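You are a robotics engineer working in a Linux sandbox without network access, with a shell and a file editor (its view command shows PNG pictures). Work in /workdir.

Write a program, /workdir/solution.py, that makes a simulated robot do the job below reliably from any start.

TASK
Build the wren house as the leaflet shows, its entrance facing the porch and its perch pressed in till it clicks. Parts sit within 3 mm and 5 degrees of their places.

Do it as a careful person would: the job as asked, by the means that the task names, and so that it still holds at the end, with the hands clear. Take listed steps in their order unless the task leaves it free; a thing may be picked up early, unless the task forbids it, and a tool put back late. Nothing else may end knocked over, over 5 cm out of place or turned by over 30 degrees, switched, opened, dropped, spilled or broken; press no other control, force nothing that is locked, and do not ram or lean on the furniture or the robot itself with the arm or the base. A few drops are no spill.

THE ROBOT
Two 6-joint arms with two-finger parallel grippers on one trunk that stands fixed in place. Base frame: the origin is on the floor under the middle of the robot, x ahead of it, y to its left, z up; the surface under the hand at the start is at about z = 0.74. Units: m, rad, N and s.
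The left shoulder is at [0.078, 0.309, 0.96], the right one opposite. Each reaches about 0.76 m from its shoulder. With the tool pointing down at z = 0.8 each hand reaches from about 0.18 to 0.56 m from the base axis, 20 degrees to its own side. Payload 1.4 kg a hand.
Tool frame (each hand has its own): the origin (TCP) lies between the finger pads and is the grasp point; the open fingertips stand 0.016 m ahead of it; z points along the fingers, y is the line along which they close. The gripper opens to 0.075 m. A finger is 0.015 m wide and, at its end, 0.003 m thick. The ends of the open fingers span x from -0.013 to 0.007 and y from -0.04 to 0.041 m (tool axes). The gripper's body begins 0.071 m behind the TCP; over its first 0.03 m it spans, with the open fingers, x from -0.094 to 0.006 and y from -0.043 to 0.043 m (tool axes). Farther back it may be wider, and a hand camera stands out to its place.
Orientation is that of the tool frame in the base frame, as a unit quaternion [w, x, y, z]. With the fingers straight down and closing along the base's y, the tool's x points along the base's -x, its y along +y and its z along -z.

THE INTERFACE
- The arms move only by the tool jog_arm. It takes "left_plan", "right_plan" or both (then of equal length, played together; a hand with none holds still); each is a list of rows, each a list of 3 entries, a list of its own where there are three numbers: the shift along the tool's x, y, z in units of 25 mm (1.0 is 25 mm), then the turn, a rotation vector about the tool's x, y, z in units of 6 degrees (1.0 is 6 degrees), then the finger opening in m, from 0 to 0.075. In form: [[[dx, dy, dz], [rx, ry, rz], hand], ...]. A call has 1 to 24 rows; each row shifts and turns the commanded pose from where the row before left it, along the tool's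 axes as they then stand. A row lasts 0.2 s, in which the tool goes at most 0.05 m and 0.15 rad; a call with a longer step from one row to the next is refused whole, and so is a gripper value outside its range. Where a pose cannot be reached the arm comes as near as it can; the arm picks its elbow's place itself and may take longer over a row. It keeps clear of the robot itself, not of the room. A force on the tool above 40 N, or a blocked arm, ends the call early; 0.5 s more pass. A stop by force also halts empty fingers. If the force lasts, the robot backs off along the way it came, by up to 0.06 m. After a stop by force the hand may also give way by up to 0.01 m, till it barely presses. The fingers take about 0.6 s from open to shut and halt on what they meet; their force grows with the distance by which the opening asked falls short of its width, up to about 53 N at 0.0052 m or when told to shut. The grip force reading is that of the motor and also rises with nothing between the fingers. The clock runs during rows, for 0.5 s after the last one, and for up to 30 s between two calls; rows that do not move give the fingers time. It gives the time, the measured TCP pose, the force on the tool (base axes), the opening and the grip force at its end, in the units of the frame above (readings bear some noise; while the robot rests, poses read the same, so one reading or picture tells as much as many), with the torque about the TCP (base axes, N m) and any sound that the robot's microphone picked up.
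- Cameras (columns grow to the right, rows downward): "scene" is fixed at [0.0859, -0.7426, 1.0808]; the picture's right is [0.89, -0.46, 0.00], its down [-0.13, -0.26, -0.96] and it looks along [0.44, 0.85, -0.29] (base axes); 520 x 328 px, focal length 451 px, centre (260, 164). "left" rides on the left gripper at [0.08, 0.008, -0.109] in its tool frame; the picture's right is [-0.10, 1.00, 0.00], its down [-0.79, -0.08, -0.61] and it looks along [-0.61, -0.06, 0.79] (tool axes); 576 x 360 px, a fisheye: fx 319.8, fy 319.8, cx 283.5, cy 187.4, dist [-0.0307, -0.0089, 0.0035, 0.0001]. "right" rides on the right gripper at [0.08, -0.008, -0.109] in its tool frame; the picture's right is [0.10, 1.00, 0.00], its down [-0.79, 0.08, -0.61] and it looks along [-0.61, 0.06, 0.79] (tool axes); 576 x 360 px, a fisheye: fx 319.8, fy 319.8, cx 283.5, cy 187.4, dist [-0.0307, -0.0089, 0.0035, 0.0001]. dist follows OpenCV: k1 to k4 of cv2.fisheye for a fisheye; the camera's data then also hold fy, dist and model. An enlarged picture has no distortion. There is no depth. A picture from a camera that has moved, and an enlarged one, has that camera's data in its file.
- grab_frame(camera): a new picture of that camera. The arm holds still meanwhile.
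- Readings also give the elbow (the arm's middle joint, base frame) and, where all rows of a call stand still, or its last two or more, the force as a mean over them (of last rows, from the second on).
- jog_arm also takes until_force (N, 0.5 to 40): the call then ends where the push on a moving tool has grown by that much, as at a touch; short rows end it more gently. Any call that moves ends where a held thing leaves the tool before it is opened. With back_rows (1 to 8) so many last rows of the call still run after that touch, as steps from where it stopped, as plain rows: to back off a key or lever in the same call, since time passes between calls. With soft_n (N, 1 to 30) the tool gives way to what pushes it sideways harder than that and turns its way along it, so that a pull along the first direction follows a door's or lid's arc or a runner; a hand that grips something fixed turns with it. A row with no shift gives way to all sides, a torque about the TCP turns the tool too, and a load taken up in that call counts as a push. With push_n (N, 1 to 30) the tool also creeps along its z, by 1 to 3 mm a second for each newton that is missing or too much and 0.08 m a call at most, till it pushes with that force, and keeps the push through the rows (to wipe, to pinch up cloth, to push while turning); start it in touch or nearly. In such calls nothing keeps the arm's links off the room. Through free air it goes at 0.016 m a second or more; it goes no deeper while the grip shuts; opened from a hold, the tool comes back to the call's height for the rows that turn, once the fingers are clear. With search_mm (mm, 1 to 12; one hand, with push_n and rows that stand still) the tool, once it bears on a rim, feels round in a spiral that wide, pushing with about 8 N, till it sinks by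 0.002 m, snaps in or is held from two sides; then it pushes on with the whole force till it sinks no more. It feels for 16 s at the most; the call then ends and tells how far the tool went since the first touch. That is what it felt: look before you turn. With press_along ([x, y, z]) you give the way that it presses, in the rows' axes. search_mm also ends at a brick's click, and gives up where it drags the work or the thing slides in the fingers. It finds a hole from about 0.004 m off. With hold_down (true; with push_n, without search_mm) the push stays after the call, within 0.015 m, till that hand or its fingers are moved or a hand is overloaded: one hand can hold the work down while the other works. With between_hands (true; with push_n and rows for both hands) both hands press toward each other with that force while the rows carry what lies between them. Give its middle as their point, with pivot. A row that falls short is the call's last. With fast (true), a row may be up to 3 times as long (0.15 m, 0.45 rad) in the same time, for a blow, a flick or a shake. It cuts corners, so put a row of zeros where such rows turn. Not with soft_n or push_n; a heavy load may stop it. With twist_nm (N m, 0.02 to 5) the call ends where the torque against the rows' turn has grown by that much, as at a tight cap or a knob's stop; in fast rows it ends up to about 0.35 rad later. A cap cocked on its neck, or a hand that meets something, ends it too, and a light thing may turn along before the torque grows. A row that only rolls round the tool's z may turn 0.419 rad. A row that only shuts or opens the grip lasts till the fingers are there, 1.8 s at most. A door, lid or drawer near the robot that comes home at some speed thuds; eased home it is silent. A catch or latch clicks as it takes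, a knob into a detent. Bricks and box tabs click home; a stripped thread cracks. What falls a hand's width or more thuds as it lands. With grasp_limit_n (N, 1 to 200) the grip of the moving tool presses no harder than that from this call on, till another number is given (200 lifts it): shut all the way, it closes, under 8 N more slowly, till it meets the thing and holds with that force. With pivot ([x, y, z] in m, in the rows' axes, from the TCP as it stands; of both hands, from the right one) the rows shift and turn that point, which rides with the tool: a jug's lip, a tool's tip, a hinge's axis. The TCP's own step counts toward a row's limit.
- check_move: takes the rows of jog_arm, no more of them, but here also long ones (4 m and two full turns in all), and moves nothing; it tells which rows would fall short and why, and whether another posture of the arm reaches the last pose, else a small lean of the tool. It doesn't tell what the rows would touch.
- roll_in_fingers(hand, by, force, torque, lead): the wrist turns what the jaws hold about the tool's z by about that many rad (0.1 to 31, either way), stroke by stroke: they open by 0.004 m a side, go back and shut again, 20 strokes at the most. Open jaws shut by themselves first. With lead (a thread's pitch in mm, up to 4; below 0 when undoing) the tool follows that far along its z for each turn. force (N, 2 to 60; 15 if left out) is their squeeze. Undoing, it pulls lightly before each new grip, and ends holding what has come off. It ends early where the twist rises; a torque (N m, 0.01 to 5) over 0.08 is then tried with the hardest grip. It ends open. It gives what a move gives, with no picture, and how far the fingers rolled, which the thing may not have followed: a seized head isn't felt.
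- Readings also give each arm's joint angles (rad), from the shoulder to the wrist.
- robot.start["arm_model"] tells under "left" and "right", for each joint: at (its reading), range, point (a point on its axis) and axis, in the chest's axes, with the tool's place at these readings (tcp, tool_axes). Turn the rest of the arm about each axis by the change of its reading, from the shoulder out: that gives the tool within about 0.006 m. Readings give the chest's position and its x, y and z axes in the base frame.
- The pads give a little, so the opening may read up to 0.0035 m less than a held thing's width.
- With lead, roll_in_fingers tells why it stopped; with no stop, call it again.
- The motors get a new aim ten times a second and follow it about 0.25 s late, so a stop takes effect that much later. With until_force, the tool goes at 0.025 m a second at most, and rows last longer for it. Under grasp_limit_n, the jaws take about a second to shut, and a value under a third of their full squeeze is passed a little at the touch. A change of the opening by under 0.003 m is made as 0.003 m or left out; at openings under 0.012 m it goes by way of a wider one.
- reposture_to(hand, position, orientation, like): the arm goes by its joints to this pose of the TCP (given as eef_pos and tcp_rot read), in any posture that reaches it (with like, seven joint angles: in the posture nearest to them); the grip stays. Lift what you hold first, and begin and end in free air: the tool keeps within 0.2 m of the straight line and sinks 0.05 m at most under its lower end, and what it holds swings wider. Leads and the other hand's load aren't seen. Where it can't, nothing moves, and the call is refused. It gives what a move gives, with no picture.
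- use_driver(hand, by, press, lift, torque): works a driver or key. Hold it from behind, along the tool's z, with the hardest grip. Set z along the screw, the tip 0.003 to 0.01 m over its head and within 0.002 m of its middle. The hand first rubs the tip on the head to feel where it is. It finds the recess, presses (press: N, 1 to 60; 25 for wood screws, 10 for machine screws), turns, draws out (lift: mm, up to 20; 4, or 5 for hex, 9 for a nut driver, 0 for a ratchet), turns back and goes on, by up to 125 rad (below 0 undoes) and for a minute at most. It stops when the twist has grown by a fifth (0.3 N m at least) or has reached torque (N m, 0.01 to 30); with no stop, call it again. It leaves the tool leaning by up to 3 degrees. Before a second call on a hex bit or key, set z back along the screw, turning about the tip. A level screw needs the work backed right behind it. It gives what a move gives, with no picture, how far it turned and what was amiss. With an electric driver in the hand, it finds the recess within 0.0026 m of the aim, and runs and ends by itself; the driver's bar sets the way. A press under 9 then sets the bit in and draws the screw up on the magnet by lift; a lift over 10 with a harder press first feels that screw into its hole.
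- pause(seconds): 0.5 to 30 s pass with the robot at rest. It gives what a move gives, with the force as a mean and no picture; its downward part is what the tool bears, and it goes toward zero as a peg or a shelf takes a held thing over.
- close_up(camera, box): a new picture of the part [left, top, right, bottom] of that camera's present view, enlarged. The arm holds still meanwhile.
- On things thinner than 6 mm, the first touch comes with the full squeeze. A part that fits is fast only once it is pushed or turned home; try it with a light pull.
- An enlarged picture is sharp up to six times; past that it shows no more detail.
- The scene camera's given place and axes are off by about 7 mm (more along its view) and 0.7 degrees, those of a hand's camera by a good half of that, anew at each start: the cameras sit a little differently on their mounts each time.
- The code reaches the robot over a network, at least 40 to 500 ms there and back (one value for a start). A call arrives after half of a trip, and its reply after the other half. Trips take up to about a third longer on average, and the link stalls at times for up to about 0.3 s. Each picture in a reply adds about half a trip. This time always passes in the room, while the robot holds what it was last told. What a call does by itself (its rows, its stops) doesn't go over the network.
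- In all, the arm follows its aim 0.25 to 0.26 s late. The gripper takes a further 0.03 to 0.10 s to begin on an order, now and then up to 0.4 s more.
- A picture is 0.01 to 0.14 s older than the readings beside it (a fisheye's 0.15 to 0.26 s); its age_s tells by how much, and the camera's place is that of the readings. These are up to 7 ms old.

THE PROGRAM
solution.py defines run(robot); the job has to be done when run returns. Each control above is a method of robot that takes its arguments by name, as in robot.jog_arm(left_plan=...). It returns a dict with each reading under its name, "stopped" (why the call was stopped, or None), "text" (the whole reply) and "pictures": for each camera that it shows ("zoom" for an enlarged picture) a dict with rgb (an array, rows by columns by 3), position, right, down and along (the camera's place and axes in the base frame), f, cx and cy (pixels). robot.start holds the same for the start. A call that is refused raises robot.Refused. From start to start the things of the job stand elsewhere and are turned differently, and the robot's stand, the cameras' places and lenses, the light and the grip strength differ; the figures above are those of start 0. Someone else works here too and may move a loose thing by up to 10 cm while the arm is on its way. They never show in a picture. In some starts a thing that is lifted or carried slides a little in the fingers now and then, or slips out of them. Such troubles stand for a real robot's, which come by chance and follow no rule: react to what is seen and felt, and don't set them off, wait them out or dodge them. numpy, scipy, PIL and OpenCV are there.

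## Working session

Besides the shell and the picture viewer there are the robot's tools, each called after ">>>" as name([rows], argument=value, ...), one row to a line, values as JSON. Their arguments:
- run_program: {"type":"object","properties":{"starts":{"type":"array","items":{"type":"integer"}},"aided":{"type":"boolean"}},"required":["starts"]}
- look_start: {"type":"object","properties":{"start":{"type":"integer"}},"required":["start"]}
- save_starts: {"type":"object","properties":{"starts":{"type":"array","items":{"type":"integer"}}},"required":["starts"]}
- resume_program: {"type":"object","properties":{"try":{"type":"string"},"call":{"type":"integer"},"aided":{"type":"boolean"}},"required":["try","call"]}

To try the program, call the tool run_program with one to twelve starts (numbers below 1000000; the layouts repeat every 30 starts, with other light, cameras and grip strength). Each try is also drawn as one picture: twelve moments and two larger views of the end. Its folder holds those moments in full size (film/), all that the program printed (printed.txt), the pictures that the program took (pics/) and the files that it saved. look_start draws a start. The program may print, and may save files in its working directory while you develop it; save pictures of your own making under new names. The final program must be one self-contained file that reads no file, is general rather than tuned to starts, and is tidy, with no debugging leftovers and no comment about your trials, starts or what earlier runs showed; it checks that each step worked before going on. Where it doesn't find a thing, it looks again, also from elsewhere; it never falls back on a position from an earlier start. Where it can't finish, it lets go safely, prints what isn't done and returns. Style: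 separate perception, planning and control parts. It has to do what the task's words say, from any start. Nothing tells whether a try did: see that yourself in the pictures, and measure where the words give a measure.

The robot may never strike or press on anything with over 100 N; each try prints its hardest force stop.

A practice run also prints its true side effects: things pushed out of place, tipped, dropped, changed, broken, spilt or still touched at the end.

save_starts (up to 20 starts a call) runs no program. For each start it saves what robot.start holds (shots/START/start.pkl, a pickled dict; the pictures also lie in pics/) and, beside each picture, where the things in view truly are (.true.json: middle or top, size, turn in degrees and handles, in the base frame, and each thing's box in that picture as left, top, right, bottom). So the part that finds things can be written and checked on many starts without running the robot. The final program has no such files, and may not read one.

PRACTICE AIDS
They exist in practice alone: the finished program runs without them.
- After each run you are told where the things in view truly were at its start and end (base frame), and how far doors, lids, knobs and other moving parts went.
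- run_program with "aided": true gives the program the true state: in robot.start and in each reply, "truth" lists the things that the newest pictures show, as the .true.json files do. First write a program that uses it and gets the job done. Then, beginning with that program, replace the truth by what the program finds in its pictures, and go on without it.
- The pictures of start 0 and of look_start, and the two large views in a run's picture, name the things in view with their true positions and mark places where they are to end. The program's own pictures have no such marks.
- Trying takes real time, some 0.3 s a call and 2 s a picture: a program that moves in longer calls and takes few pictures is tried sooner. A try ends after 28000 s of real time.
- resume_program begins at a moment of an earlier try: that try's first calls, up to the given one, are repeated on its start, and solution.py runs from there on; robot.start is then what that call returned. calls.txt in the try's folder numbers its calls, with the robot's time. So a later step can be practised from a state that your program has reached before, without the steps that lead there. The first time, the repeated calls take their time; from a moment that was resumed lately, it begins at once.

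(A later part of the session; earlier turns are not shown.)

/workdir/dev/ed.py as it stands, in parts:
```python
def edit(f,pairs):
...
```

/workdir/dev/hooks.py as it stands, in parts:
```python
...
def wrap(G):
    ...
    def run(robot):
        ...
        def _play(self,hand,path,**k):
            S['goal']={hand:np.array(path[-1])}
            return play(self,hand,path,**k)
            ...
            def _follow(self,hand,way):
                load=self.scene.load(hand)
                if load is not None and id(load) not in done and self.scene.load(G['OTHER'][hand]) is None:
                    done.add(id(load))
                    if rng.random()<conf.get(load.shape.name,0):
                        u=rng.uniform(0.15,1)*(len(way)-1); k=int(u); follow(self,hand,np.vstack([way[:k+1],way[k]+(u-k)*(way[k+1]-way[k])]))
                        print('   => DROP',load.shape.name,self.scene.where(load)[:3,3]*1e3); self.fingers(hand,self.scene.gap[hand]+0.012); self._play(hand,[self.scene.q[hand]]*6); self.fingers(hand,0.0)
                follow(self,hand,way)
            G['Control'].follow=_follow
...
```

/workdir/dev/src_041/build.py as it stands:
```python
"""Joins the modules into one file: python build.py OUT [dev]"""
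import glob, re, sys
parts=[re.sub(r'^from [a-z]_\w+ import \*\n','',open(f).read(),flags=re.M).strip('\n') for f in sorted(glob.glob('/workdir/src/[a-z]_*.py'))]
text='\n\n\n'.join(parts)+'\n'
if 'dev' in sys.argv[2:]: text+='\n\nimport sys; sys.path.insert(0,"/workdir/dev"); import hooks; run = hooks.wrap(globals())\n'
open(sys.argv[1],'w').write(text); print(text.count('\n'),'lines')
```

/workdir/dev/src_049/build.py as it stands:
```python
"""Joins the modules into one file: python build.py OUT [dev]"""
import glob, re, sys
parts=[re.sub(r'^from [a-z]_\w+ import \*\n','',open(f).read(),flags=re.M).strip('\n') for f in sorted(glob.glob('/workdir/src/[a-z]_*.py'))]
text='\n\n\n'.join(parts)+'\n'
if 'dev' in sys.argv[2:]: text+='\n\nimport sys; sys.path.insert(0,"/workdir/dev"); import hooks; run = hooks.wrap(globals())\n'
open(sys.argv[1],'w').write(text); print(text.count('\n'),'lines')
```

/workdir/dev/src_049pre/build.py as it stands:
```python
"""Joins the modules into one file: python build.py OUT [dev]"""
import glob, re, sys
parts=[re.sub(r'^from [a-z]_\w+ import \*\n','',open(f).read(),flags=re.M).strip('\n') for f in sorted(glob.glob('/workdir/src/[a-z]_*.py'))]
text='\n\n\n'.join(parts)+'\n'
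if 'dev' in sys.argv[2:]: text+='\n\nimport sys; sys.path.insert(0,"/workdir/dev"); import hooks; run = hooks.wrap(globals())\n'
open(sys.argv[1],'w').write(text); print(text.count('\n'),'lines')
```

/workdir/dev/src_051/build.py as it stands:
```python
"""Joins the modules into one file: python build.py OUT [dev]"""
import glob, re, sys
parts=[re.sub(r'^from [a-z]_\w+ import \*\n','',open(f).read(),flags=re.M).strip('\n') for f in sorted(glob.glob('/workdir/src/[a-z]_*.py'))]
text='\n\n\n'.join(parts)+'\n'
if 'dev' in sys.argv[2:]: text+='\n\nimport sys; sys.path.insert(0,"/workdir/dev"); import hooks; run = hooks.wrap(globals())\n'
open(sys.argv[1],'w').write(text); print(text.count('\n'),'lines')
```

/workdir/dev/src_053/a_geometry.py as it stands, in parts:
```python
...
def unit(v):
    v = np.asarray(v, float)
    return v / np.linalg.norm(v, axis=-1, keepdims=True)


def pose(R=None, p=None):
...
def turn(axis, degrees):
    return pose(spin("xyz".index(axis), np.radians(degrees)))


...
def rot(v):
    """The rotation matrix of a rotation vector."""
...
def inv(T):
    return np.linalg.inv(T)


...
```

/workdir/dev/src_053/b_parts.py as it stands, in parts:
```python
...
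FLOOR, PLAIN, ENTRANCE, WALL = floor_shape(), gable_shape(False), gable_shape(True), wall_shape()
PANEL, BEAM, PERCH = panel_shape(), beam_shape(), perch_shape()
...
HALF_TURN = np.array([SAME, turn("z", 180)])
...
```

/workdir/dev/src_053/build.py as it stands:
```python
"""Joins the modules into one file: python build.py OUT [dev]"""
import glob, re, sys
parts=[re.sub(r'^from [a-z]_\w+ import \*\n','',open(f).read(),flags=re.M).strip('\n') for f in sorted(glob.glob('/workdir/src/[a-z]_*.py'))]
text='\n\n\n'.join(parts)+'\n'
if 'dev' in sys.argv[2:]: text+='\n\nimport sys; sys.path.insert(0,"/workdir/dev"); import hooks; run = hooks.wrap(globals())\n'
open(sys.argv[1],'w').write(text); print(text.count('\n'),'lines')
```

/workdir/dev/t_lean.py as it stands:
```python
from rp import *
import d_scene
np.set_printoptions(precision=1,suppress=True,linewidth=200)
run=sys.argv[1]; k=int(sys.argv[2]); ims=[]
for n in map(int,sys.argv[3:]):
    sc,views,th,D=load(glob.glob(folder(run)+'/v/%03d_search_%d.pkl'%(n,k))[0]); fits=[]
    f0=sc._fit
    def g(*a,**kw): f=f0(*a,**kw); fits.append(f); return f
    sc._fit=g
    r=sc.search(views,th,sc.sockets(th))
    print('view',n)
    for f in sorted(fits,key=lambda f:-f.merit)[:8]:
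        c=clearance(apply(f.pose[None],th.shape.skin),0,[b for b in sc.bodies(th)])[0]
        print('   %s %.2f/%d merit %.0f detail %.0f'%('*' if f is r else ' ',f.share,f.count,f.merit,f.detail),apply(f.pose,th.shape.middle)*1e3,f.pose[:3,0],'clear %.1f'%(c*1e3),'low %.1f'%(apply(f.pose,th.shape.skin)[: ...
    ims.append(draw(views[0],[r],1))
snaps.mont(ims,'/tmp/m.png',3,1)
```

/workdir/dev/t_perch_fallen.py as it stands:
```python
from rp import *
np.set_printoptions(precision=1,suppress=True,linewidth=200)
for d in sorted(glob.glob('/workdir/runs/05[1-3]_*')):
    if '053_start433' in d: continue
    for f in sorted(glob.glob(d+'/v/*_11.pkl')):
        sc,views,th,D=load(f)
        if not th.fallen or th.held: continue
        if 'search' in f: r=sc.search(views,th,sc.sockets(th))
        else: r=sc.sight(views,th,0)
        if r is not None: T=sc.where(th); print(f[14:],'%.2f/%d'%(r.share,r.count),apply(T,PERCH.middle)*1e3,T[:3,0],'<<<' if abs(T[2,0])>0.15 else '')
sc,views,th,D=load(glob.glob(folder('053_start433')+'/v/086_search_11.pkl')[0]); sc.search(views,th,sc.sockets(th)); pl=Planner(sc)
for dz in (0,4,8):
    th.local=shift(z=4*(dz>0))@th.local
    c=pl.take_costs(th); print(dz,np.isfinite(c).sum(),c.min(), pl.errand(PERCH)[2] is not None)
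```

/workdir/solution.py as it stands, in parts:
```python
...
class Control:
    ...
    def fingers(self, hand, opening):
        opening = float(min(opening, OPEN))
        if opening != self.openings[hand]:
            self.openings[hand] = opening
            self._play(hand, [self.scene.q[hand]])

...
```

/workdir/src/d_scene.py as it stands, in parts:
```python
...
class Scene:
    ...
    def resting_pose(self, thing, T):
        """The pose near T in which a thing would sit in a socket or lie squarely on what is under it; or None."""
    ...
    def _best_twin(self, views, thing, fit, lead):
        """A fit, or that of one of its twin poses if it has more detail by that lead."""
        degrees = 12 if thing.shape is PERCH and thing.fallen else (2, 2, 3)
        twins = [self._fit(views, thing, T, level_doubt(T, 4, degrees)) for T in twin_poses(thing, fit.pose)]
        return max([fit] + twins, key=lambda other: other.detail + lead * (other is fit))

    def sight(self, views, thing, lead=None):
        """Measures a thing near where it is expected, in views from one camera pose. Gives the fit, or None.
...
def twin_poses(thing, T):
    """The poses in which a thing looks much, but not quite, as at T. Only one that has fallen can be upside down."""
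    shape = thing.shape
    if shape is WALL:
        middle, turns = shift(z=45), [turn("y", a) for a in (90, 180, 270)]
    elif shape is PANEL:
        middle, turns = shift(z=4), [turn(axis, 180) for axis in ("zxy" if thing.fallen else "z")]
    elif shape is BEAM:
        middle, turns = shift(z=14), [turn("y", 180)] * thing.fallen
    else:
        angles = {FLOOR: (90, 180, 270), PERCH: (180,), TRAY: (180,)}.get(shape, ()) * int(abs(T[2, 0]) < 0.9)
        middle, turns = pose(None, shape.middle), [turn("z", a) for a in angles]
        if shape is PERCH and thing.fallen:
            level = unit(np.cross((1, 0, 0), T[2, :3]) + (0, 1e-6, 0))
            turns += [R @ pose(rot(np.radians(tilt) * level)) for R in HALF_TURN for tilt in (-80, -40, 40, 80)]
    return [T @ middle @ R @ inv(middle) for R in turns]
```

View /tmp/m.png

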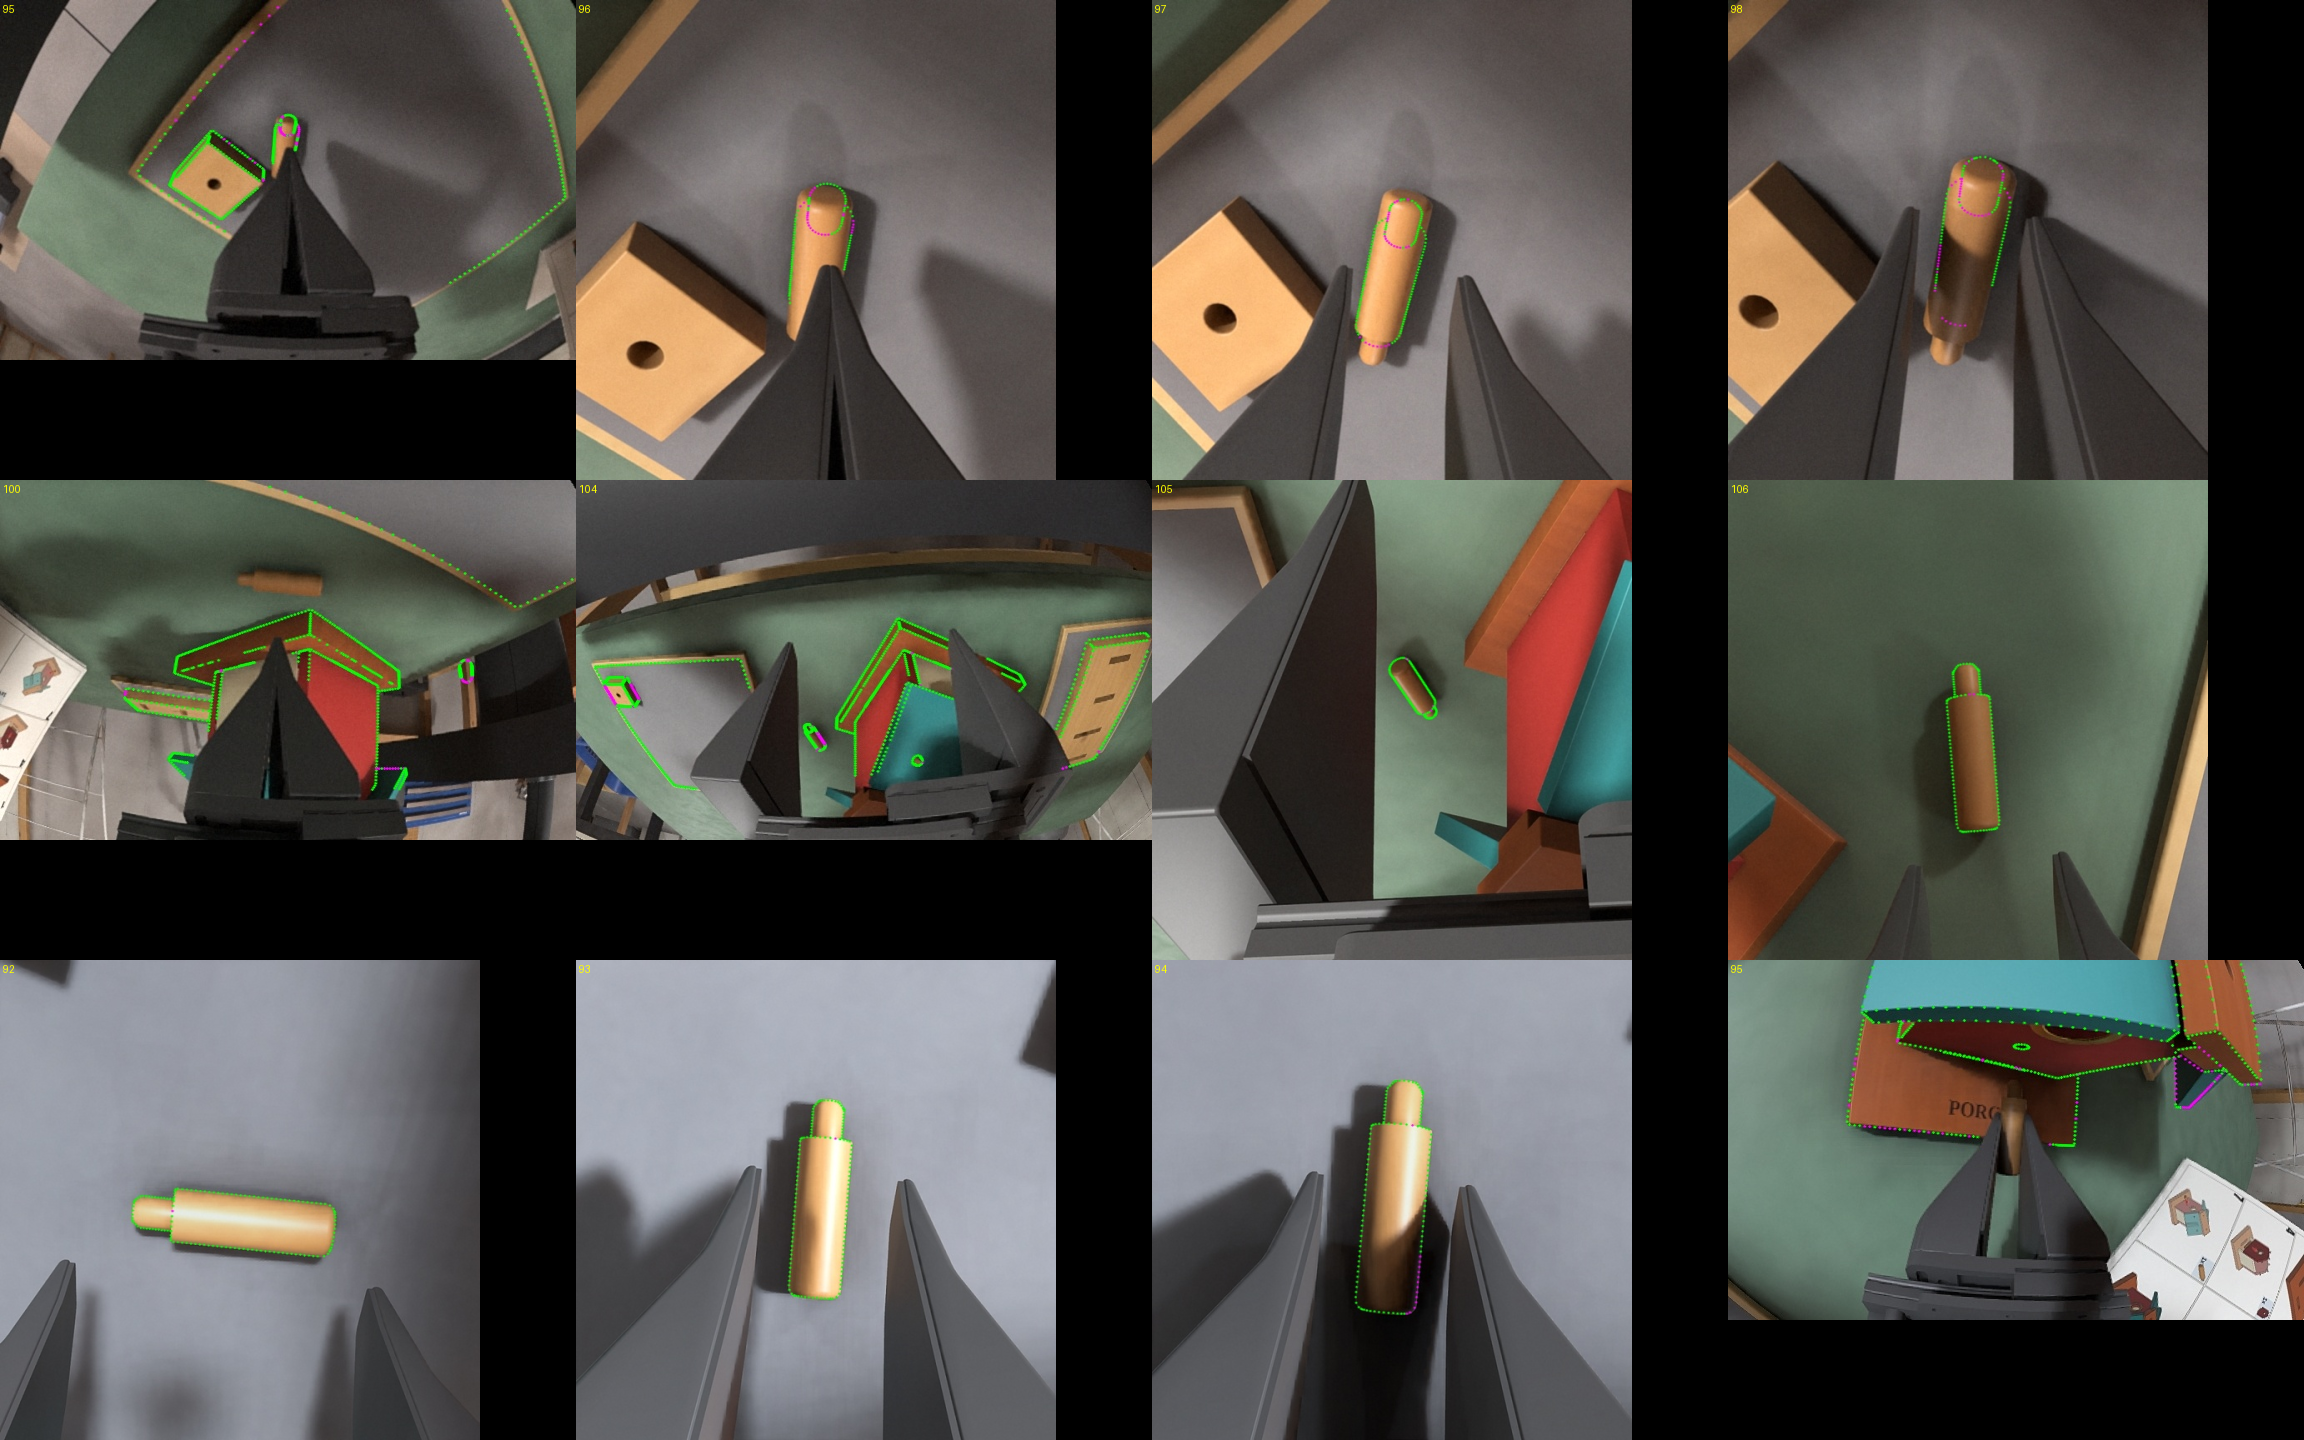

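```bash
cd /workdir/dev; cat > /tmp/e4.py <<'EOF'
from ed import edit
edit('d_scene.py',[
('''        """A fit, or that of one of its twin poses if it has more detail by that lead."""
''','''        """A fit, or that of one of its twin poses if it has more detail by that lead. Lying squarely counts too."""
'''),
('''        return max([fit] + twins, key=lambda other: other.detail + lead * (other is fit))
''','''        return max([fit] + twins, key=lambda other: other.detail + lead * (other is fit)
                   + 10 * (thing.fallen and self.resting_pose(thing, other.pose) is not None))
'''),
('''    """The poses in which a thing looks much, but not quite, as at T. Only one that has fallen can be upside down."""
''','''    """The poses in which a thing looks much, but not quite, as at T. Only one that has fallen can be upside down, or
    lean on something."""
'''),
('''    else:
        angles = {FLOOR''','''    elif shape is PERCH and thing.fallen:
        lying = turn("z", np.degrees(np.arctan2(T[1, 0], T[0, 0])))
        middle, turns = pose(None, shape.middle), [inv(pose(T[:3, :3])) @ lying @ turn("y", tilt) @ R
                                                   for tilt in range(-70, 71, 35) for R in HALF_TURN]
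    else:
        angles = {FLOOR'''),
('''        if shape is PERCH and thing.fallen:
            level = unit(np.cross((1, 0, 0), T[2, :3]) + (0, 1e-6, 0))
            turns += [R @ pose(rot(np.radians(tilt) * level)) for R in HALF_TURN for tilt in (-80, -40, 40, 80)]
''',''),
])
EOF
PYTHONPATH=$PYTHONPATH:/workdir/dev python /tmp/e4.py; (python t_lean.py 053_start433 11 86 88 92 94 96 98 100 114 117 119 121| grep "view\|\*") & python t_perch_fallen.py | grep -v "\] $" ; wait
```

```text
view 86
   * 0.99/147 merit 144 detail 146 [350.1 -16.6 755.7] [-0.4  0.5  0.8] clear 0.5 low 735.7
view 88
   * 0.96/145 merit 136 detail 143 [349.3 -17.5 754.7] [-0.4  0.5  0.8] clear 0.4 low 735.0
view 92
   * 0.95/142 merit 131 detail 140 [350.5 -16.3 755. ] [-0.4  0.5  0.8] clear 0.2 low 734.6
view 94
   * 0.92/85 merit 75 detail 83 [358.3 -12.5 748.8] [0.  0.9 0.4] clear -8.4 low 736.7
view 96
   * 0.96/144 merit 135 detail 142 [348.7 -18.9 756.9] [-0.4  0.5  0.8] clear 1.2 low 736.5
view 98
   * 0.90/121 merit 100 detail 117 [347.2 -17.8 756.3] [-0.4  0.7  0.6] clear 0.0 low 739.4
view 100
   * 0.92/137 merit 119 detail 133 [348.  -18.4 754.8] [-0.4  0.5  0.8] clear 0.3 low 734.8
view 114
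   * 0.94/139 merit 125 detail 136 [349.7 -17.6 753. ] [-0.4  0.5  0.8] clear 1.2 low 733.1
view 117
   * 0.86/78 merit 58 detail 74 [356.7 -16.1 752.5] [0.5 0.8 0. ] clear -2.5 low 746.5
view 119
   * 0.93/138 merit 122 detail 135 [349.7 -18.1 756.9] [-0.4  0.5  0.8] clear 1.7 low 736.9
view 121
   * 0.86/101 merit 76 detail 96 [354.4 -14.3 752.4] [-0.   0.9  0.4] clear -4.3 low 739.7
052_start405/v/095_search_11.pkl 0.74/86 [ 286.6 -292.1  761.4] [-0.6  0.6  0.5] <<<
052_start405/v/096_sight_11.pkl 0.78/94 [ 286.7 -291.9  760.1] [-0.6  0.6  0.5] <<<
052_start419/v/104_search_11.pkl 0.75/115 [405.1 -96.8 768. ] [-0.2  0.5  0.8] <<<
0 0 inf False
4 4 1.421410587403852 True
8 9 0.8604123275487983 True
```

```bash
cd /workdir; python - <<'EOF'
p='dev/hooks.py'; s=open(p).read()
s=s.replace("self._play(hand,[self.scene.q[hand]]*6); self.fingers(hand,0.0)\n","self._play(hand,[self.scene.q[hand]]*6); self.fingers(hand,0.0); raise G['Setback']('(hook: caught again)')\n")
open(p,'w').write(s)
EOF
cd src; python build.py ../solution.py dev; awk 'length>120{print FILENAME": "FNR}' *.py; cd ../dev; cp -r ../src src_054; python mock2.py 4 5 2>&1 | grep -v "^    "
```

```text
2892 lines
build.py: 3
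build.py: 5
The house is built, and the perch has clicked.
4 left [] sim 470 calls 250 pics 98 cpu 23
The house is built, and the perch has clicked.
5 left [] sim 432 calls 228 pics 93 cpu 29
```

```bash
cd /workdir; ls; ls dev | head -80; tail -5 solution.py; wc -l solution.py src/*.py
```

```text
dev
mont.py
pics
runs
shots
solution.py
src
start0
DROP
KEEP
__pycache__
allplan.sh
an1.py
an2.py
an3.py
an4.py
an_share.py
calib.py
calib2.py
corpus.py
dbg.py
draw.py
ed.py
exp1.py
exp_drag.py
exp_scoop.py
exp_stir.py
explore.py
fing.py
fing2.py
hooks.py
jumps.py
kerr.py
kerr2.py
kin.py
layouts.pkl
m.py
mkexp.sh
mock.py
mock2.py
parts0.py
plot.py
press.py
resume_part.py
rp.py
s.py
shapes.py
snaps.py
src_022
src_030
src_031
src_035
src_040
src_041
src_049
src_049pre
src_051
src_053
src_054
study.py
t.py
t1.py
t2.py
t3.py
t_guard.py
t_k.py
t_keel.py
t_keel2.py
t_lag.py
t_lean.py
t_meet.py
t_p2.py
t_perch.py
t_perch_fallen.py
t_plan.py
t_route.py
t_share.py
t_stock.py
t_survey.py
t_survey2.py
t_survey3.py
t_x.py
takes.py
top.py
vis.py
def run(robot):
    Builder(robot).build()


import sys; sys.path.insert(0,"/workdir/dev"); import hooks; run = hooks.wrap(globals())
  2892 solution.py
   116 src/a_geometry.py
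   284 src/b_parts.py
     6 src/build.py
   360 src/c_vision.py
   493 src/d_scene.py
   261 src/e_reach.py
   657 src/f_plan.py
   214 src/g_control.py
   505 src/h_job.py
  5788 total
```

```bash
cd /workdir; ls dev/DROP*; cat dev/DROP; cat dev/hooks.py | head -150; diff -rq src dev/src_054
```

```text
dev/DROP
{"plain gable":0.25,"entrance gable":0.25,"wall":0.2,"roof panel":0.3,"ridge beam":0.35,"perch":0.4}
"""Development hooks: log calls, draw fits."""
import sys,time,pickle,traceback,cv2,numpy as np,os
def wrap(G):
    run0=G['run']; np.set_printoptions(precision=1,suppress=True,linewidth=220)
    def run(robot):
        out=sys.stdout; log=open('log.txt','w',buffering=1); sys.stdout=log; os.makedirs('v',exist_ok=True)
        S={'n':0,'b':None,'calls':0}; MM=1e-3
        def md(x): return np.r_[x[:3]*1e3,np.degrees(x[3:])]
        def nm(a):
            if isinstance(a,G['Thing']): return a.shape.name
            if isinstance(a,G['Shape']): return a.name
            if isinstance(a,str): return a
            if isinstance(a,G['Grip']): return 'grip%s'%md(G['twist_of'](a.tool))
            return ''
        def trace(cls,name):
            f=getattr(cls,name,None)
            if f is None: return
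            def g(self,*a,**k):
                S['b']=self; print('%6.1f #%d %s %s'%(self.control.reply['time'],S['calls'],name.upper(),' '.join(nm(x) for x in a)))
                if name in('fetch','deliver','lay_floor','find') and G.get('STOP_AT') and G['STOP_AT'](name,a): raise KeyboardInterrupt
                return f(self,*a,**k)
            setattr(cls,name,g)
        for n,f in list(vars(G['Builder']).items()):
            if callable(f) and n in('survey','find','take','release','lay_down','regrip','hand_over','nudge','set_aside','lay_floor','fetch','deliver','insert','press','push','check','watch','withdraw','finish'): trace(G['Builder'],n)
        depth=G['Fitting'].depth
        def _depth(self):
            d=depth(self); print('   => depth %.1f of %.0f offsets'%(d,self.guided),(self.offsets()*1e3).ravel()); return d
        G['Fitting'].depth=_depth
        attach=G['Scene'].attach
        def _attach(self,part,place):
            print('   => placed',part.shape.name,min((md(G['twist_of'](G['inv'](self.where(self.house)@place@l)@self.where(part))) for l in G['LIKE_TURNS'][part.shape]),key=lambda x:abs(x).sum())); attach(self,part,place)
        G['Scene'].attach=_attach
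        note=G['Control']._note
        def _note(self,r,steps):
            q0=dict(self.scene.q); note(self,r,steps); S['calls']+=1
            extra=[l for l in r['text'].split('\n') if not l.startswith(('left_','right_','time','chest','left joints','right joints'))]
            for h in G['HANDS']:
                if h in S.get('hands',()):
                    T=self.scene.tool(h); e=md(G['twist_of'](G['inv'](self.scene.tool(h,S['goal'][h]))@T))
                    print('       %s p%s lag%s F%s gap %.1f %s'%(h[0],T[:3,3]*1e3,e,np.array(r.get(h+'_mean force',r[h+'_force'])),self.scene.gap[h]*1e3,S.get('opt') or ''),(r['stopped'] or '')[:70],' / '.join(e for e in extra if not e.startswith('stopped')))
        G['Control']._note=_note
        jog=G['Control'].jog
        def _jog(self,commands,**k):
            S['hands']=list(commands); S['opt']='U' if k else ''
            if len(commands)>1: S['goal']={h:self.scene.q[h] for h in commands}
            return jog(self,commands,**k)
        G['Control'].jog=_jog
        play=G['Control']._play
        def _play(self,hand,path,**k):
            S['goal']={hand:np.array(path[-1])}
            return play(self,hand,path,**k)
        G['Control']._play=_play
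        weigh=G['Scene']._accept
        def _accept(self,hand,thing,fit):
            S['odd']=-1 if thing.missing else self._weigh(hand,thing,fit)[1]; return weigh(self,hand,thing,fit)
        G['Scene']._accept=_accept
        look=G['Control'].look
        def _look(self,hand,box=None):
            v=look(self,hand,box); v.cast=self.casts[hand]; v.gap=self.scene.gap[hand]; S['n']+=1; S['calls']+=1; v.n=S['n']; v.im=np.clip(v.rgb,0,255).astype(np.uint8).copy(); cv2.imwrite('v/%03d.jpg'%v.n,v.im[...,::-1]); return v
        G['Control'].look=_look
        def draw(f):
            for o in f.outlines:
                v=o.view; miss,w,_=o.match(f.pose,0); px=v.project(G['apply'](o.to_camera@f.pose,o.points))
                for p,m,ww,c in zip(px,miss,w,o.crease):
                    ok=abs(m)<1.3 and ww>0.03
                    if ok or not c: cv2.circle(v.im,tuple(np.round(np.clip(p,-9e3,9e3)*16).astype(int).tolist()),12,(0,255,0) if ok else (255,0,255),-1,cv2.LINE_AA,4)
                cv2.imwrite('v/%03d.jpg'%v.n,v.im[...,::-1])
        fit0=G['Scene']._fit
        def _fit(self,*a,**k):
            f=fit0(self,*a,**k); S.setdefault('fits',[]).append(f); return f
        G['Scene']._fit=_fit
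        def seen(name):
            f0=getattr(G['Scene'],name)
            def g(self,views,thing,*a,**k):
                root=self.root(thing); S['fits']=[]; h=views[0].hand; miss=root.missing
                if name=='sight' and miss: return None
                before=None if root.local is None else G['inv'](self.tool(h,views[0].q))@self.where(root)
                if os.path.exists('/workdir/dev/KEEP') and S['n']>10:
                    pickle.dump(dict(name=name,views=[{k:getattr(v,k) for k in('n','hand','q','cast','gap')} for v in views],state=dump(self),thing=self.things.index(thing)),open('v/%03d_%s_%d.pkl'%(views[0].n,name,self.things.index(thing)),'wb'))
                f=f0(self,views,thing,*a,**k); best=f or max(S['fits'],key=lambda f:f.merit,default=None)
                d='' if f is None or before is None else md(G['twist_of'](G['inv'](before)@G['inv'](self.tool(h,views[0].q))@self.where(root)))
                if best is not None and (f or name=='sight'): draw(best)
                if best is not None and (best.count>25 or f): print('         v%03d%s %s %s %s %.2f/%d'%(f.outlines[0].view.n if f else views[0].n,(f.outlines[0].view if f else views[0]).hand[0],name,root.shape.name,'ok' if f else 'FAIL',best.share,best.count),d,'s%.0f'%S.get('odd',0) if f else '')
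                return f
            setattr(G['Scene'],name,g)
        def dump(sc):
            return dict(errors=sc.errors,cov=sc.covariance,q=sc.q,gap=sc.gap,mounts=sc.mounts,things=[(t.on if not isinstance(t.on,G['Thing']) else sc.things.index(t.on),t.local,t.missing) for t in sc.things],fallen=[t.fallen for t in sc.things])
        for n in('sight','search','search_wide'): seen(n)
        ff=G['Scene'].find_fingers
        def find_fingers(self,v):
            m=self.mounts[v.hand]; r=ff(self,v); print('         v%03d fingers'%v.n,r,md(G['twist_of'](G['inv'](m)@self.mounts[v.hand]))); return r
        G['Scene'].find_fingers=find_fingers
        def say(*a,**k):
            print('!!',*a,**k); print(*a,file=out,**k)
        G['print']=say
        def attempt(self,action,*a):
            try: action(*a)
            except G['Setback'] as e: say(e); return False
            return True
        G['Builder'].attempt=attempt
        if os.path.exists('/workdir/dev/DROP'):
            import json
            conf=json.load(open('/workdir/dev/DROP')); rng=np.random.default_rng(abs(hash(os.path.basename(os.getcwd())))%2**32); done=set(); follow=G['Control'].follow
            def _follow(self,hand,way):
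                load=self.scene.load(hand)
                if load is not None and id(load) not in done and self.scene.load(G['OTHER'][hand]) is None:
                    done.add(id(load))
                    if rng.random()<conf.get(load.shape.name,0):
                        u=rng.uniform(0.15,1)*(len(way)-1); k=int(u); follow(self,hand,np.vstack([way[:k+1],way[k]+(u-k)*(way[k+1]-way[k])]))
                        print('   => DROP',load.shape.name,self.scene.where(load)[:3,3]*1e3); self.fingers(hand,self.scene.gap[hand]+0.012); self._play(hand,[self.scene.q[hand]]*6); self.fingers(hand,0.0); raise G['Setback']('(hook: caught again)')
                follow(self,hand,way)
            G['Control'].follow=_follow
        pickle.dump(robot.start,open('start.pkl','wb'))
        t0=time.process_time()
        try: run0(robot)
        except KeyboardInterrupt: pass
        except Exception: traceback.print_exc(file=log); print(traceback.format_exc()[-300:],file=out)
        if S['b']:
            sc=S['b'].scene; pickle.dump(dump(sc),open('end.pkl','wb'))
            print('errors',{h:np.degrees(sc.errors[h][:12]) for h in sc.errors},'cpu',time.process_time()-t0)
        sys.stdout=out
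    return run
```

>>> run_program(starts=[409,433,440,441,442,443,444,445], aided=true)

```text
start 409: the program ran to its end; ended at 716 s after 434 calls; force stops 0; side effects: none; picture: runs/054_start409/film.png
truly, at the start (base frame, m): wren house floor middle [0.402, 0.09, 0.749], turned 37.0 degrees; plain gable middle [0.499, 0.335, 0.828], turned -96.0 degrees; entrance gable middle [0.429, 0.342, 0.828], turned -96.0 degrees; wren house wall middle [0.354, 0.349, 0.803], turned -96.0 degrees; roof panel middle [0.406, -0.126, 0.759], turned -123.0 degrees; wren house wall middle [0.285, 0.356, 0.803], turned -96.0 degrees; roof panel middle [0.444, -0.316, 0.759], turned -26.0 degrees; ridge beam middle [0.291, -0.203, 0.758], turned 6.0 degrees; perch middle [0.298, -0.318, 0.776], turned 96.0 degrees; roof parts board middle [0.394, -0.228, 0.751], turned -84.0 degrees; slotted wall board middle [0.389, 0.346, 0.752], turned -96.0 degrees
truly, at the end (base frame, m): wren house floor middle [0.404, 0.088, 0.749], turned 36.0 degrees; plain gable middle [0.367, 0.14, 0.821], turned -144.0 degrees; entrance gable middle [0.425, 0.06, 0.821], turned 36.0 degrees; roof panel middle [0.437, 0.13, 0.868], turned 36.0 degrees; wren house wall middle [0.356, 0.07, 0.796], turned -54.0 degrees; roof panel middle [0.354, 0.07, 0.868], turned -144.0 degrees; ridge beam middle [0.396, 0.1, 0.892], turned 37.0 degrees; perch middle [0.436, 0.045, 0.794], turned -145.0 degrees; slotted wall board middle [0.389, 0.346, 0.752], turned -96.0 degrees; roof parts board middle [0.394, -0.228, 0.751], turned -84.0 degrees
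the plain gable slipped out of the fingers
the wall slipped out of the fingers
the wall is not seen where it should be
there is no free route
there is no free route
the ridge beam slipped out of the fingers
the ridge beam slipped out of the fingers
The house is built, and the perch has clicked.

start 433: the program ran to its end; ended at 463 s after 283 calls; force stops 0; side effects: none; picture: runs/054_start433/film.png
truly, at the start (base frame, m): wren house floor middle [0.306, 0.092, 0.749], turned 50.0 degrees; plain gable middle [0.447, 0.375, 0.828], turned -93.0 degrees; entrance gable middle [0.377, 0.379, 0.828], turned -93.0 degrees; wren house wall middle [0.302, 0.384, 0.803], turned -93.0 degrees; roof panel middle [0.393, -0.119, 0.759], turned 57.0 degrees; wren house wall middle [0.232, 0.388, 0.803], turned -93.0 degrees; roof panel middle [0.419, -0.306, 0.759], turned 68.0 degrees; ridge beam middle [0.234, -0.128, 0.758], turned 172.0 degrees; perch middle [0.267, -0.302, 0.755], turned 58.0 degrees; roof parts board middle [0.338, -0.206, 0.751], turned -94.0 degrees; slotted wall board middle [0.337, 0.382, 0.752], turned -93.0 degrees; wren house leaflet middle [0.636, 0.046, 0.873], turned -95.0 degrees
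truly, at the end (base frame, m): wren house floor middle [0.313, 0.071, 0.749], turned 32.0 degrees; plain gable middle [0.278, 0.126, 0.821], turned -148.0 degrees; entrance gable middle [0.331, 0.041, 0.821], turned 32.0 degrees; wren house wall middle [0.347, 0.11, 0.796], turned 122.0 degrees; roof panel middle [0.348, 0.111, 0.868], turned 32.0 degrees; wren house wall middle [0.263, 0.056, 0.796], turned 122.0 degrees; roof panel middle [0.261, 0.055, 0.868], turned -148.0 degrees; ridge beam middle [0.211, 0.021, 0.749], turned -143.0 degrees; perch middle [0.269, -0.303, 0.755], turned -22.0 degrees; slotted wall board middle [0.337, 0.382, 0.752], turned -93.0 degrees; roof parts board middle [0.338, -0.206, 0.751], turned -94.0 degrees
the ridge beam slipped out of the fingers
the ridge beam can be neither taken nor pushed
the ridge beam can be neither taken nor pushed
the ridge beam can be neither taken nor pushed
the ridge beam can be neither taken nor pushed
the ridge beam can be neither taken nor pushed
the ridge beam can be neither taken nor pushed
the ridge beam can be neither taken nor pushed
the ridge beam can be neither taken nor pushed
the ridge beam can be neither taken nor pushed
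the ridge beam can be neither taken nor pushed
Not in place: ridge beam, perch.

start 440: the program ran to its end; ended at 821 s after 442 calls; force stops 0; side effects: none; picture: runs/054_start440/film.png
truly, at the start (base frame, m): wren house floor middle [0.311, 0.017, 0.749], turned 147.0 degrees; plain gable middle [0.449, 0.276, 0.828], turned -93.0 degrees; entrance gable middle [0.379, 0.28, 0.828], turned -93.0 degrees; wren house wall middle [0.304, 0.283, 0.803], turned -93.0 degrees; roof panel middle [0.402, -0.201, 0.759], turned -91.0 degrees; wren house wall middle [0.233, 0.285, 0.803], turned -93.0 degrees; roof panel middle [0.366, -0.342, 0.759], turned -27.0 degrees; ridge beam middle [0.247, -0.223, 0.758], turned -1.0 degrees; perch middle [0.304, -0.199, 0.755], turned -47.0 degrees; roof parts board middle [0.346, -0.259, 0.751], turned -91.0 degrees; slotted wall board middle [0.339, 0.281, 0.752], turned -93.0 degrees; wren house leaflet middle [0.634, -0.023, 0.873], turned -94.0 degrees
truly, at the end (base frame, m): wren house floor middle [0.31, 0.017, 0.749], turned 147.0 degrees; plain gable middle [0.275, -0.037, 0.821], turned -33.0 degrees; entrance gable middle [0.329, 0.046, 0.821], turned 147.0 degrees; roof panel middle [0.345, -0.023, 0.868], turned -33.0 degrees; wren house wall middle [0.344, -0.023, 0.796], turned -123.0 degrees; roof panel middle [0.259, 0.032, 0.868], turned 147.0 degrees; ridge beam middle [0.301, 0.004, 0.892], turned 147.0 degrees; perch middle [0.586, -0.491, 0.746], turned 129.0 degrees; slotted wall board middle [0.339, 0.281, 0.752], turned -93.0 degrees; roof parts board middle [0.346, -0.259, 0.751], turned -91.0 degrees
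the plain gable slipped out of the fingers
the roof panel slipped out of the fingers
the ridge beam slipped out of the fingers
the ridge beam is not seen where it should be
the perch is not seen where it should be
the perch is not to be found
the perch is not to be found
the perch is not to be found
the perch is not to be found
the perch is not to be found
Not in place: perch.

start 441: the program ran to its end; ended at 543 s after 360 calls; force stops 0; side effects: none; picture: runs/054_start441/film.png
truly, at the start (base frame, m): wren house floor middle [0.403, 0.093, 0.749], turned -46.0 degrees; plain gable middle [0.552, 0.34, 0.828], turned -90.0 degrees; entrance gable middle [0.482, 0.34, 0.828], turned -90.0 degrees; wren house wall middle [0.407, 0.34, 0.803], turned -90.0 degrees; roof panel middle [0.459, -0.125, 0.759], turned -94.0 degrees; wren house wall middle [0.337, 0.34, 0.803], turned -90.0 degrees; roof panel middle [0.453, -0.311, 0.759], turned -79.0 degrees; ridge beam middle [0.336, -0.178, 0.758], turned -3.0 degrees; perch middle [0.412, -0.225, 0.755], turned 178.0 degrees; roof parts board middle [0.434, -0.219, 0.751], turned -93.0 degrees; slotted wall board middle [0.442, 0.34, 0.752], turned -90.0 degrees
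truly, at the end (base frame, m): wren house floor middle [0.408, 0.101, 0.749], turned 27.0 degrees; plain gable middle [0.379, 0.159, 0.821], turned -153.0 degrees; entrance gable middle [0.424, 0.07, 0.821], turned 27.0 degrees; wren house wall middle [0.446, 0.136, 0.796], turned 117.0 degrees; roof panel middle [0.447, 0.138, 0.868], turned 27.0 degrees; wren house wall middle [0.356, 0.091, 0.796], turned 117.0 degrees; roof panel middle [0.355, 0.091, 0.868], turned -153.0 degrees; ridge beam middle [0.401, 0.114, 0.892], turned 26.0 degrees; perch middle [0.432, 0.054, 0.794], turned -153.0 degrees; slotted wall board middle [0.442, 0.34, 0.752], turned -90.0 degrees; roof parts board middle [0.434, -0.219, 0.751], turned -93.0 degrees
the wall slipped out of the fingers
The house is built, and the perch has clicked.

start 442: the program ran to its end; ended at 769 s after 211 calls; force stops 0; side effects: wren side1 on the floor; picture: runs/054_start442/film.png
truly, at the start (base frame, m): wren house floor middle [0.443, 0.167, 0.749], turned 19.0 degrees; plain gable middle [0.599, 0.418, 0.828], turned -88.0 degrees; entrance gable middle [0.529, 0.416, 0.828], turned -88.0 degrees; wren house wall middle [0.454, 0.414, 0.803], turned -88.0 degrees; roof panel middle [0.551, -0.063, 0.759], turned -88.0 degrees; wren house wall middle [0.384, 0.411, 0.803], turned -88.0 degrees; roof panel middle [0.592, -0.228, 0.759], turned 53.0 degrees; ridge beam middle [0.423, -0.049, 0.758], turned 14.0 degrees; perch middle [0.449, -0.22, 0.755], turned 20.0 degrees; slotted wall board middle [0.489, 0.415, 0.752], turned -88.0 degrees; roof parts board middle [0.498, -0.124, 0.751], turned -88.0 degrees
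truly, at the end (base frame, m): wren house floor middle [0.443, 0.167, 0.749], turned 19.0 degrees; plain gable middle [0.423, 0.229, 0.821], turned -161.0 degrees; entrance gable middle [0.529, 0.416, 0.828], turned -88.0 degrees; wren house wall middle [0.454, 0.414, 0.803], turned -88.0 degrees; roof panel middle [0.551, -0.063, 0.759], turned -88.0 degrees; roof panel middle [0.592, -0.228, 0.759], turned 53.0 degrees; ridge beam middle [0.423, -0.049, 0.758], turned 14.0 degrees; perch middle [0.449, -0.22, 0.755], turned 20.0 degrees; slotted wall board middle [0.489, 0.415, 0.752], turned -88.0 degrees
the wall slipped out of the fingers
the wall is not seen where it should be
the wall is not to be found
the wall is not to be found
the wall is not seen where it should be
the wall is not to be found
the wall is not to be found
Not in place: wall, wall, entrance gable, roof panel, roof panel, ridge beam, perch.

start 443: the program ran to its end; ended at 866 s after 435 calls; force stops 0; side effects: wren perch on the floor; picture: runs/054_start443/film.png
truly, at the start (base frame, m): wren house floor middle [0.42, 0.072, 0.749], turned -14.0 degrees; plain gable middle [0.551, 0.352, 0.828], turned -93.0 degrees; entrance gable middle [0.481, 0.356, 0.828], turned -93.0 degrees; wren house wall middle [0.406, 0.36, 0.803], turned -93.0 degrees; roof panel middle [0.47, -0.127, 0.759], turned 48.0 degrees; wren house wall middle [0.336, 0.363, 0.803], turned -93.0 degrees; roof panel middle [0.523, -0.327, 0.759], turned -12.0 degrees; ridge beam middle [0.339, -0.189, 0.758], turned 1.0 degrees; perch middle [0.393, -0.25, 0.755], turned -138.0 degrees; slotted wall board middle [0.441, 0.358, 0.752], turned -93.0 degrees; roof parts board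 middle [0.44, -0.223, 0.751], turned -89.0 degrees
truly, at the end (base frame, m): wren house floor middle [0.368, 0.045, 0.749], turned 151.0 degrees; plain gable middle [0.336, -0.012, 0.821], turned 151.0 degrees; entrance gable middle [0.385, 0.075, 0.821], turned 150.0 degrees; wren house wall middle [0.317, 0.056, 0.796], turned 61.0 degrees; roof panel middle [0.316, 0.058, 0.868], turned 151.0 degrees; wren house wall middle [0.405, 0.007, 0.796], turned 61.0 degrees; roof panel middle [0.405, 0.006, 0.868], turned -29.0 degrees; ridge beam middle [0.361, 0.032, 0.892], turned -30.0 degrees; perch middle [0.578, -0.67, 0.006], turned 147.0 degrees; slotted wall board middle [0.441, 0.358, 0.752], turned -93.0 degrees; roof parts board middle [0.44, -0.223, 0.751], turned -89.0 degrees
the floor is not seen where it should be
the wall slipped out of the fingers
the roof panel slipped out of the fingers
the roof panel slipped out of the fingers
the ridge beam slipped out of the fingers
the perch is not seen where it should be
the perch is not to be found
the perch is not to be found
the perch is not to be found
the perch is not to be found
the perch is not to be found
Not in place: perch.

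start 444: the program ran to its end; ended at 440 s after 288 calls; force stops 0; side effects: none; picture: runs/054_start444/film.png
truly, at the start (base frame, m): wren house floor middle [0.474, 0.039, 0.749], turned 77.0 degrees; plain gable middle [0.548, 0.284, 0.828], turned -93.0 degrees; entrance gable middle [0.478, 0.287, 0.828], turned -93.0 degrees; wren house wall middle [0.403, 0.291, 0.803], turned -93.0 degrees; roof panel middle [0.477, -0.18, 0.759], turned -2.0 degrees; wren house wall middle [0.333, 0.294, 0.803], turned -93.0 degrees; roof panel middle [0.507, -0.333, 0.759], turned -84.0 degrees; ridge beam middle [0.342, -0.254, 0.758], turned 6.0 degrees; perch middle [0.397, -0.376, 0.755], turned -107.0 degrees; roof parts board middle [0.446, -0.278, 0.751], turned -84.0 degrees; slotted wall board middle [0.438, 0.289, 0.752], turned -93.0 degrees
truly, at the end (base frame, m): wren house floor middle [0.36, -0.024, 0.749], turned 15.0 degrees; plain gable middle [0.344, 0.039, 0.821], turned 15.0 degrees; entrance gable middle [0.37, -0.057, 0.821], turned 15.0 degrees; wren house wall middle [0.405, 0.003, 0.796], turned -75.0 degrees; roof panel middle [0.406, 0.004, 0.868], turned 15.0 degrees; wren house wall middle [0.308, -0.022, 0.796], turned -75.0 degrees; roof panel middle [0.307, -0.022, 0.868], turned -165.0 degrees; ridge beam middle [0.356, -0.009, 0.892], turned 15.0 degrees; perch middle [0.374, -0.075, 0.794], turned 15.0 degrees; slotted wall board middle [0.438, 0.289, 0.752], turned -93.0 degrees; roof parts board middle [0.446, -0.278, 0.751], turned -84.0 degrees
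the perch slipped out of the fingers
The house is built, and the perch has clicked.

start 445: the program ran to its end; ended at 652 s after 433 calls; force stops 0; side effects: none; picture: runs/054_start445/film.png
truly, at the start (base frame, m): wren house floor middle [0.29, 0.136, 0.749], turned 89.0 degrees; plain gable middle [0.452, 0.39, 0.828], turned -90.0 degrees; entrance gable middle [0.382, 0.39, 0.828], turned -90.0 degrees; wren house wall middle [0.307, 0.39, 0.803], turned -90.0 degrees; roof panel middle [0.397, -0.111, 0.759], turned -90.0 degrees; wren house wall middle [0.237, 0.39, 0.803], turned -90.0 degrees; roof panel middle [0.366, -0.231, 0.759], turned -108.0 degrees; ridge beam middle [0.242, -0.135, 0.758], turned 0.0 degrees; perch middle [0.27, -0.242, 0.755], turned 11.0 degrees; slotted wall board middle [0.342, 0.39, 0.752], turned -90.0 degrees; roof parts board middle [0.342, -0.17, 0.751], turned -90.0 degrees
truly, at the end (base frame, m): wren house floor middle [0.302, 0.139, 0.749], turned 176.0 degrees; plain gable middle [0.298, 0.075, 0.821], turned 176.0 degrees; entrance gable middle [0.304, 0.174, 0.821], turned 176.0 degrees; wren house wall middle [0.251, 0.128, 0.796], turned 86.0 degrees; roof panel middle [0.352, 0.121, 0.868], turned -3.0 degrees; roof panel middle [0.25, 0.127, 0.868], turned 177.0 degrees; ridge beam middle [0.301, 0.124, 0.892], turned 177.0 degrees; perch middle [0.305, 0.192, 0.794], turned -5.0 degrees; slotted wall board middle [0.342, 0.39, 0.752], turned -90.0 degrees; roof parts board middle [0.342, -0.17, 0.751], turned -90.0 degrees
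(hook: caught again)
(hook: caught again)
the ridge beam slipped out of the fingers
the ridge beam slipped out of the fingers
the ridge beam slipped out of the fingers
The house is built, and the perch has clicked.
```

```bash
cd /workdir; for s in 433 440 442 443; do echo == $s; grep -n "DROP" runs/054_start$s/log.txt; done; grep -n -A40 "DROP perch" runs/054_start440/log.txt | cut -c1-200 | head -120
```

```text
== 433
394:   => DROP ridge beam [272.1 -63.1 893.1]
== 440
62:   => DROP plain gable [432.8 220.4 799. ]
259:   => DROP roof panel [283.2   4.3 928.4]
434:   => DROP ridge beam [ 277.3 -232.9  835.3]
== 442
110:   => DROP wall [398.  253.8 920.3]
== 443
190:   => DROP wall [418.6 204.8 803.1]
```

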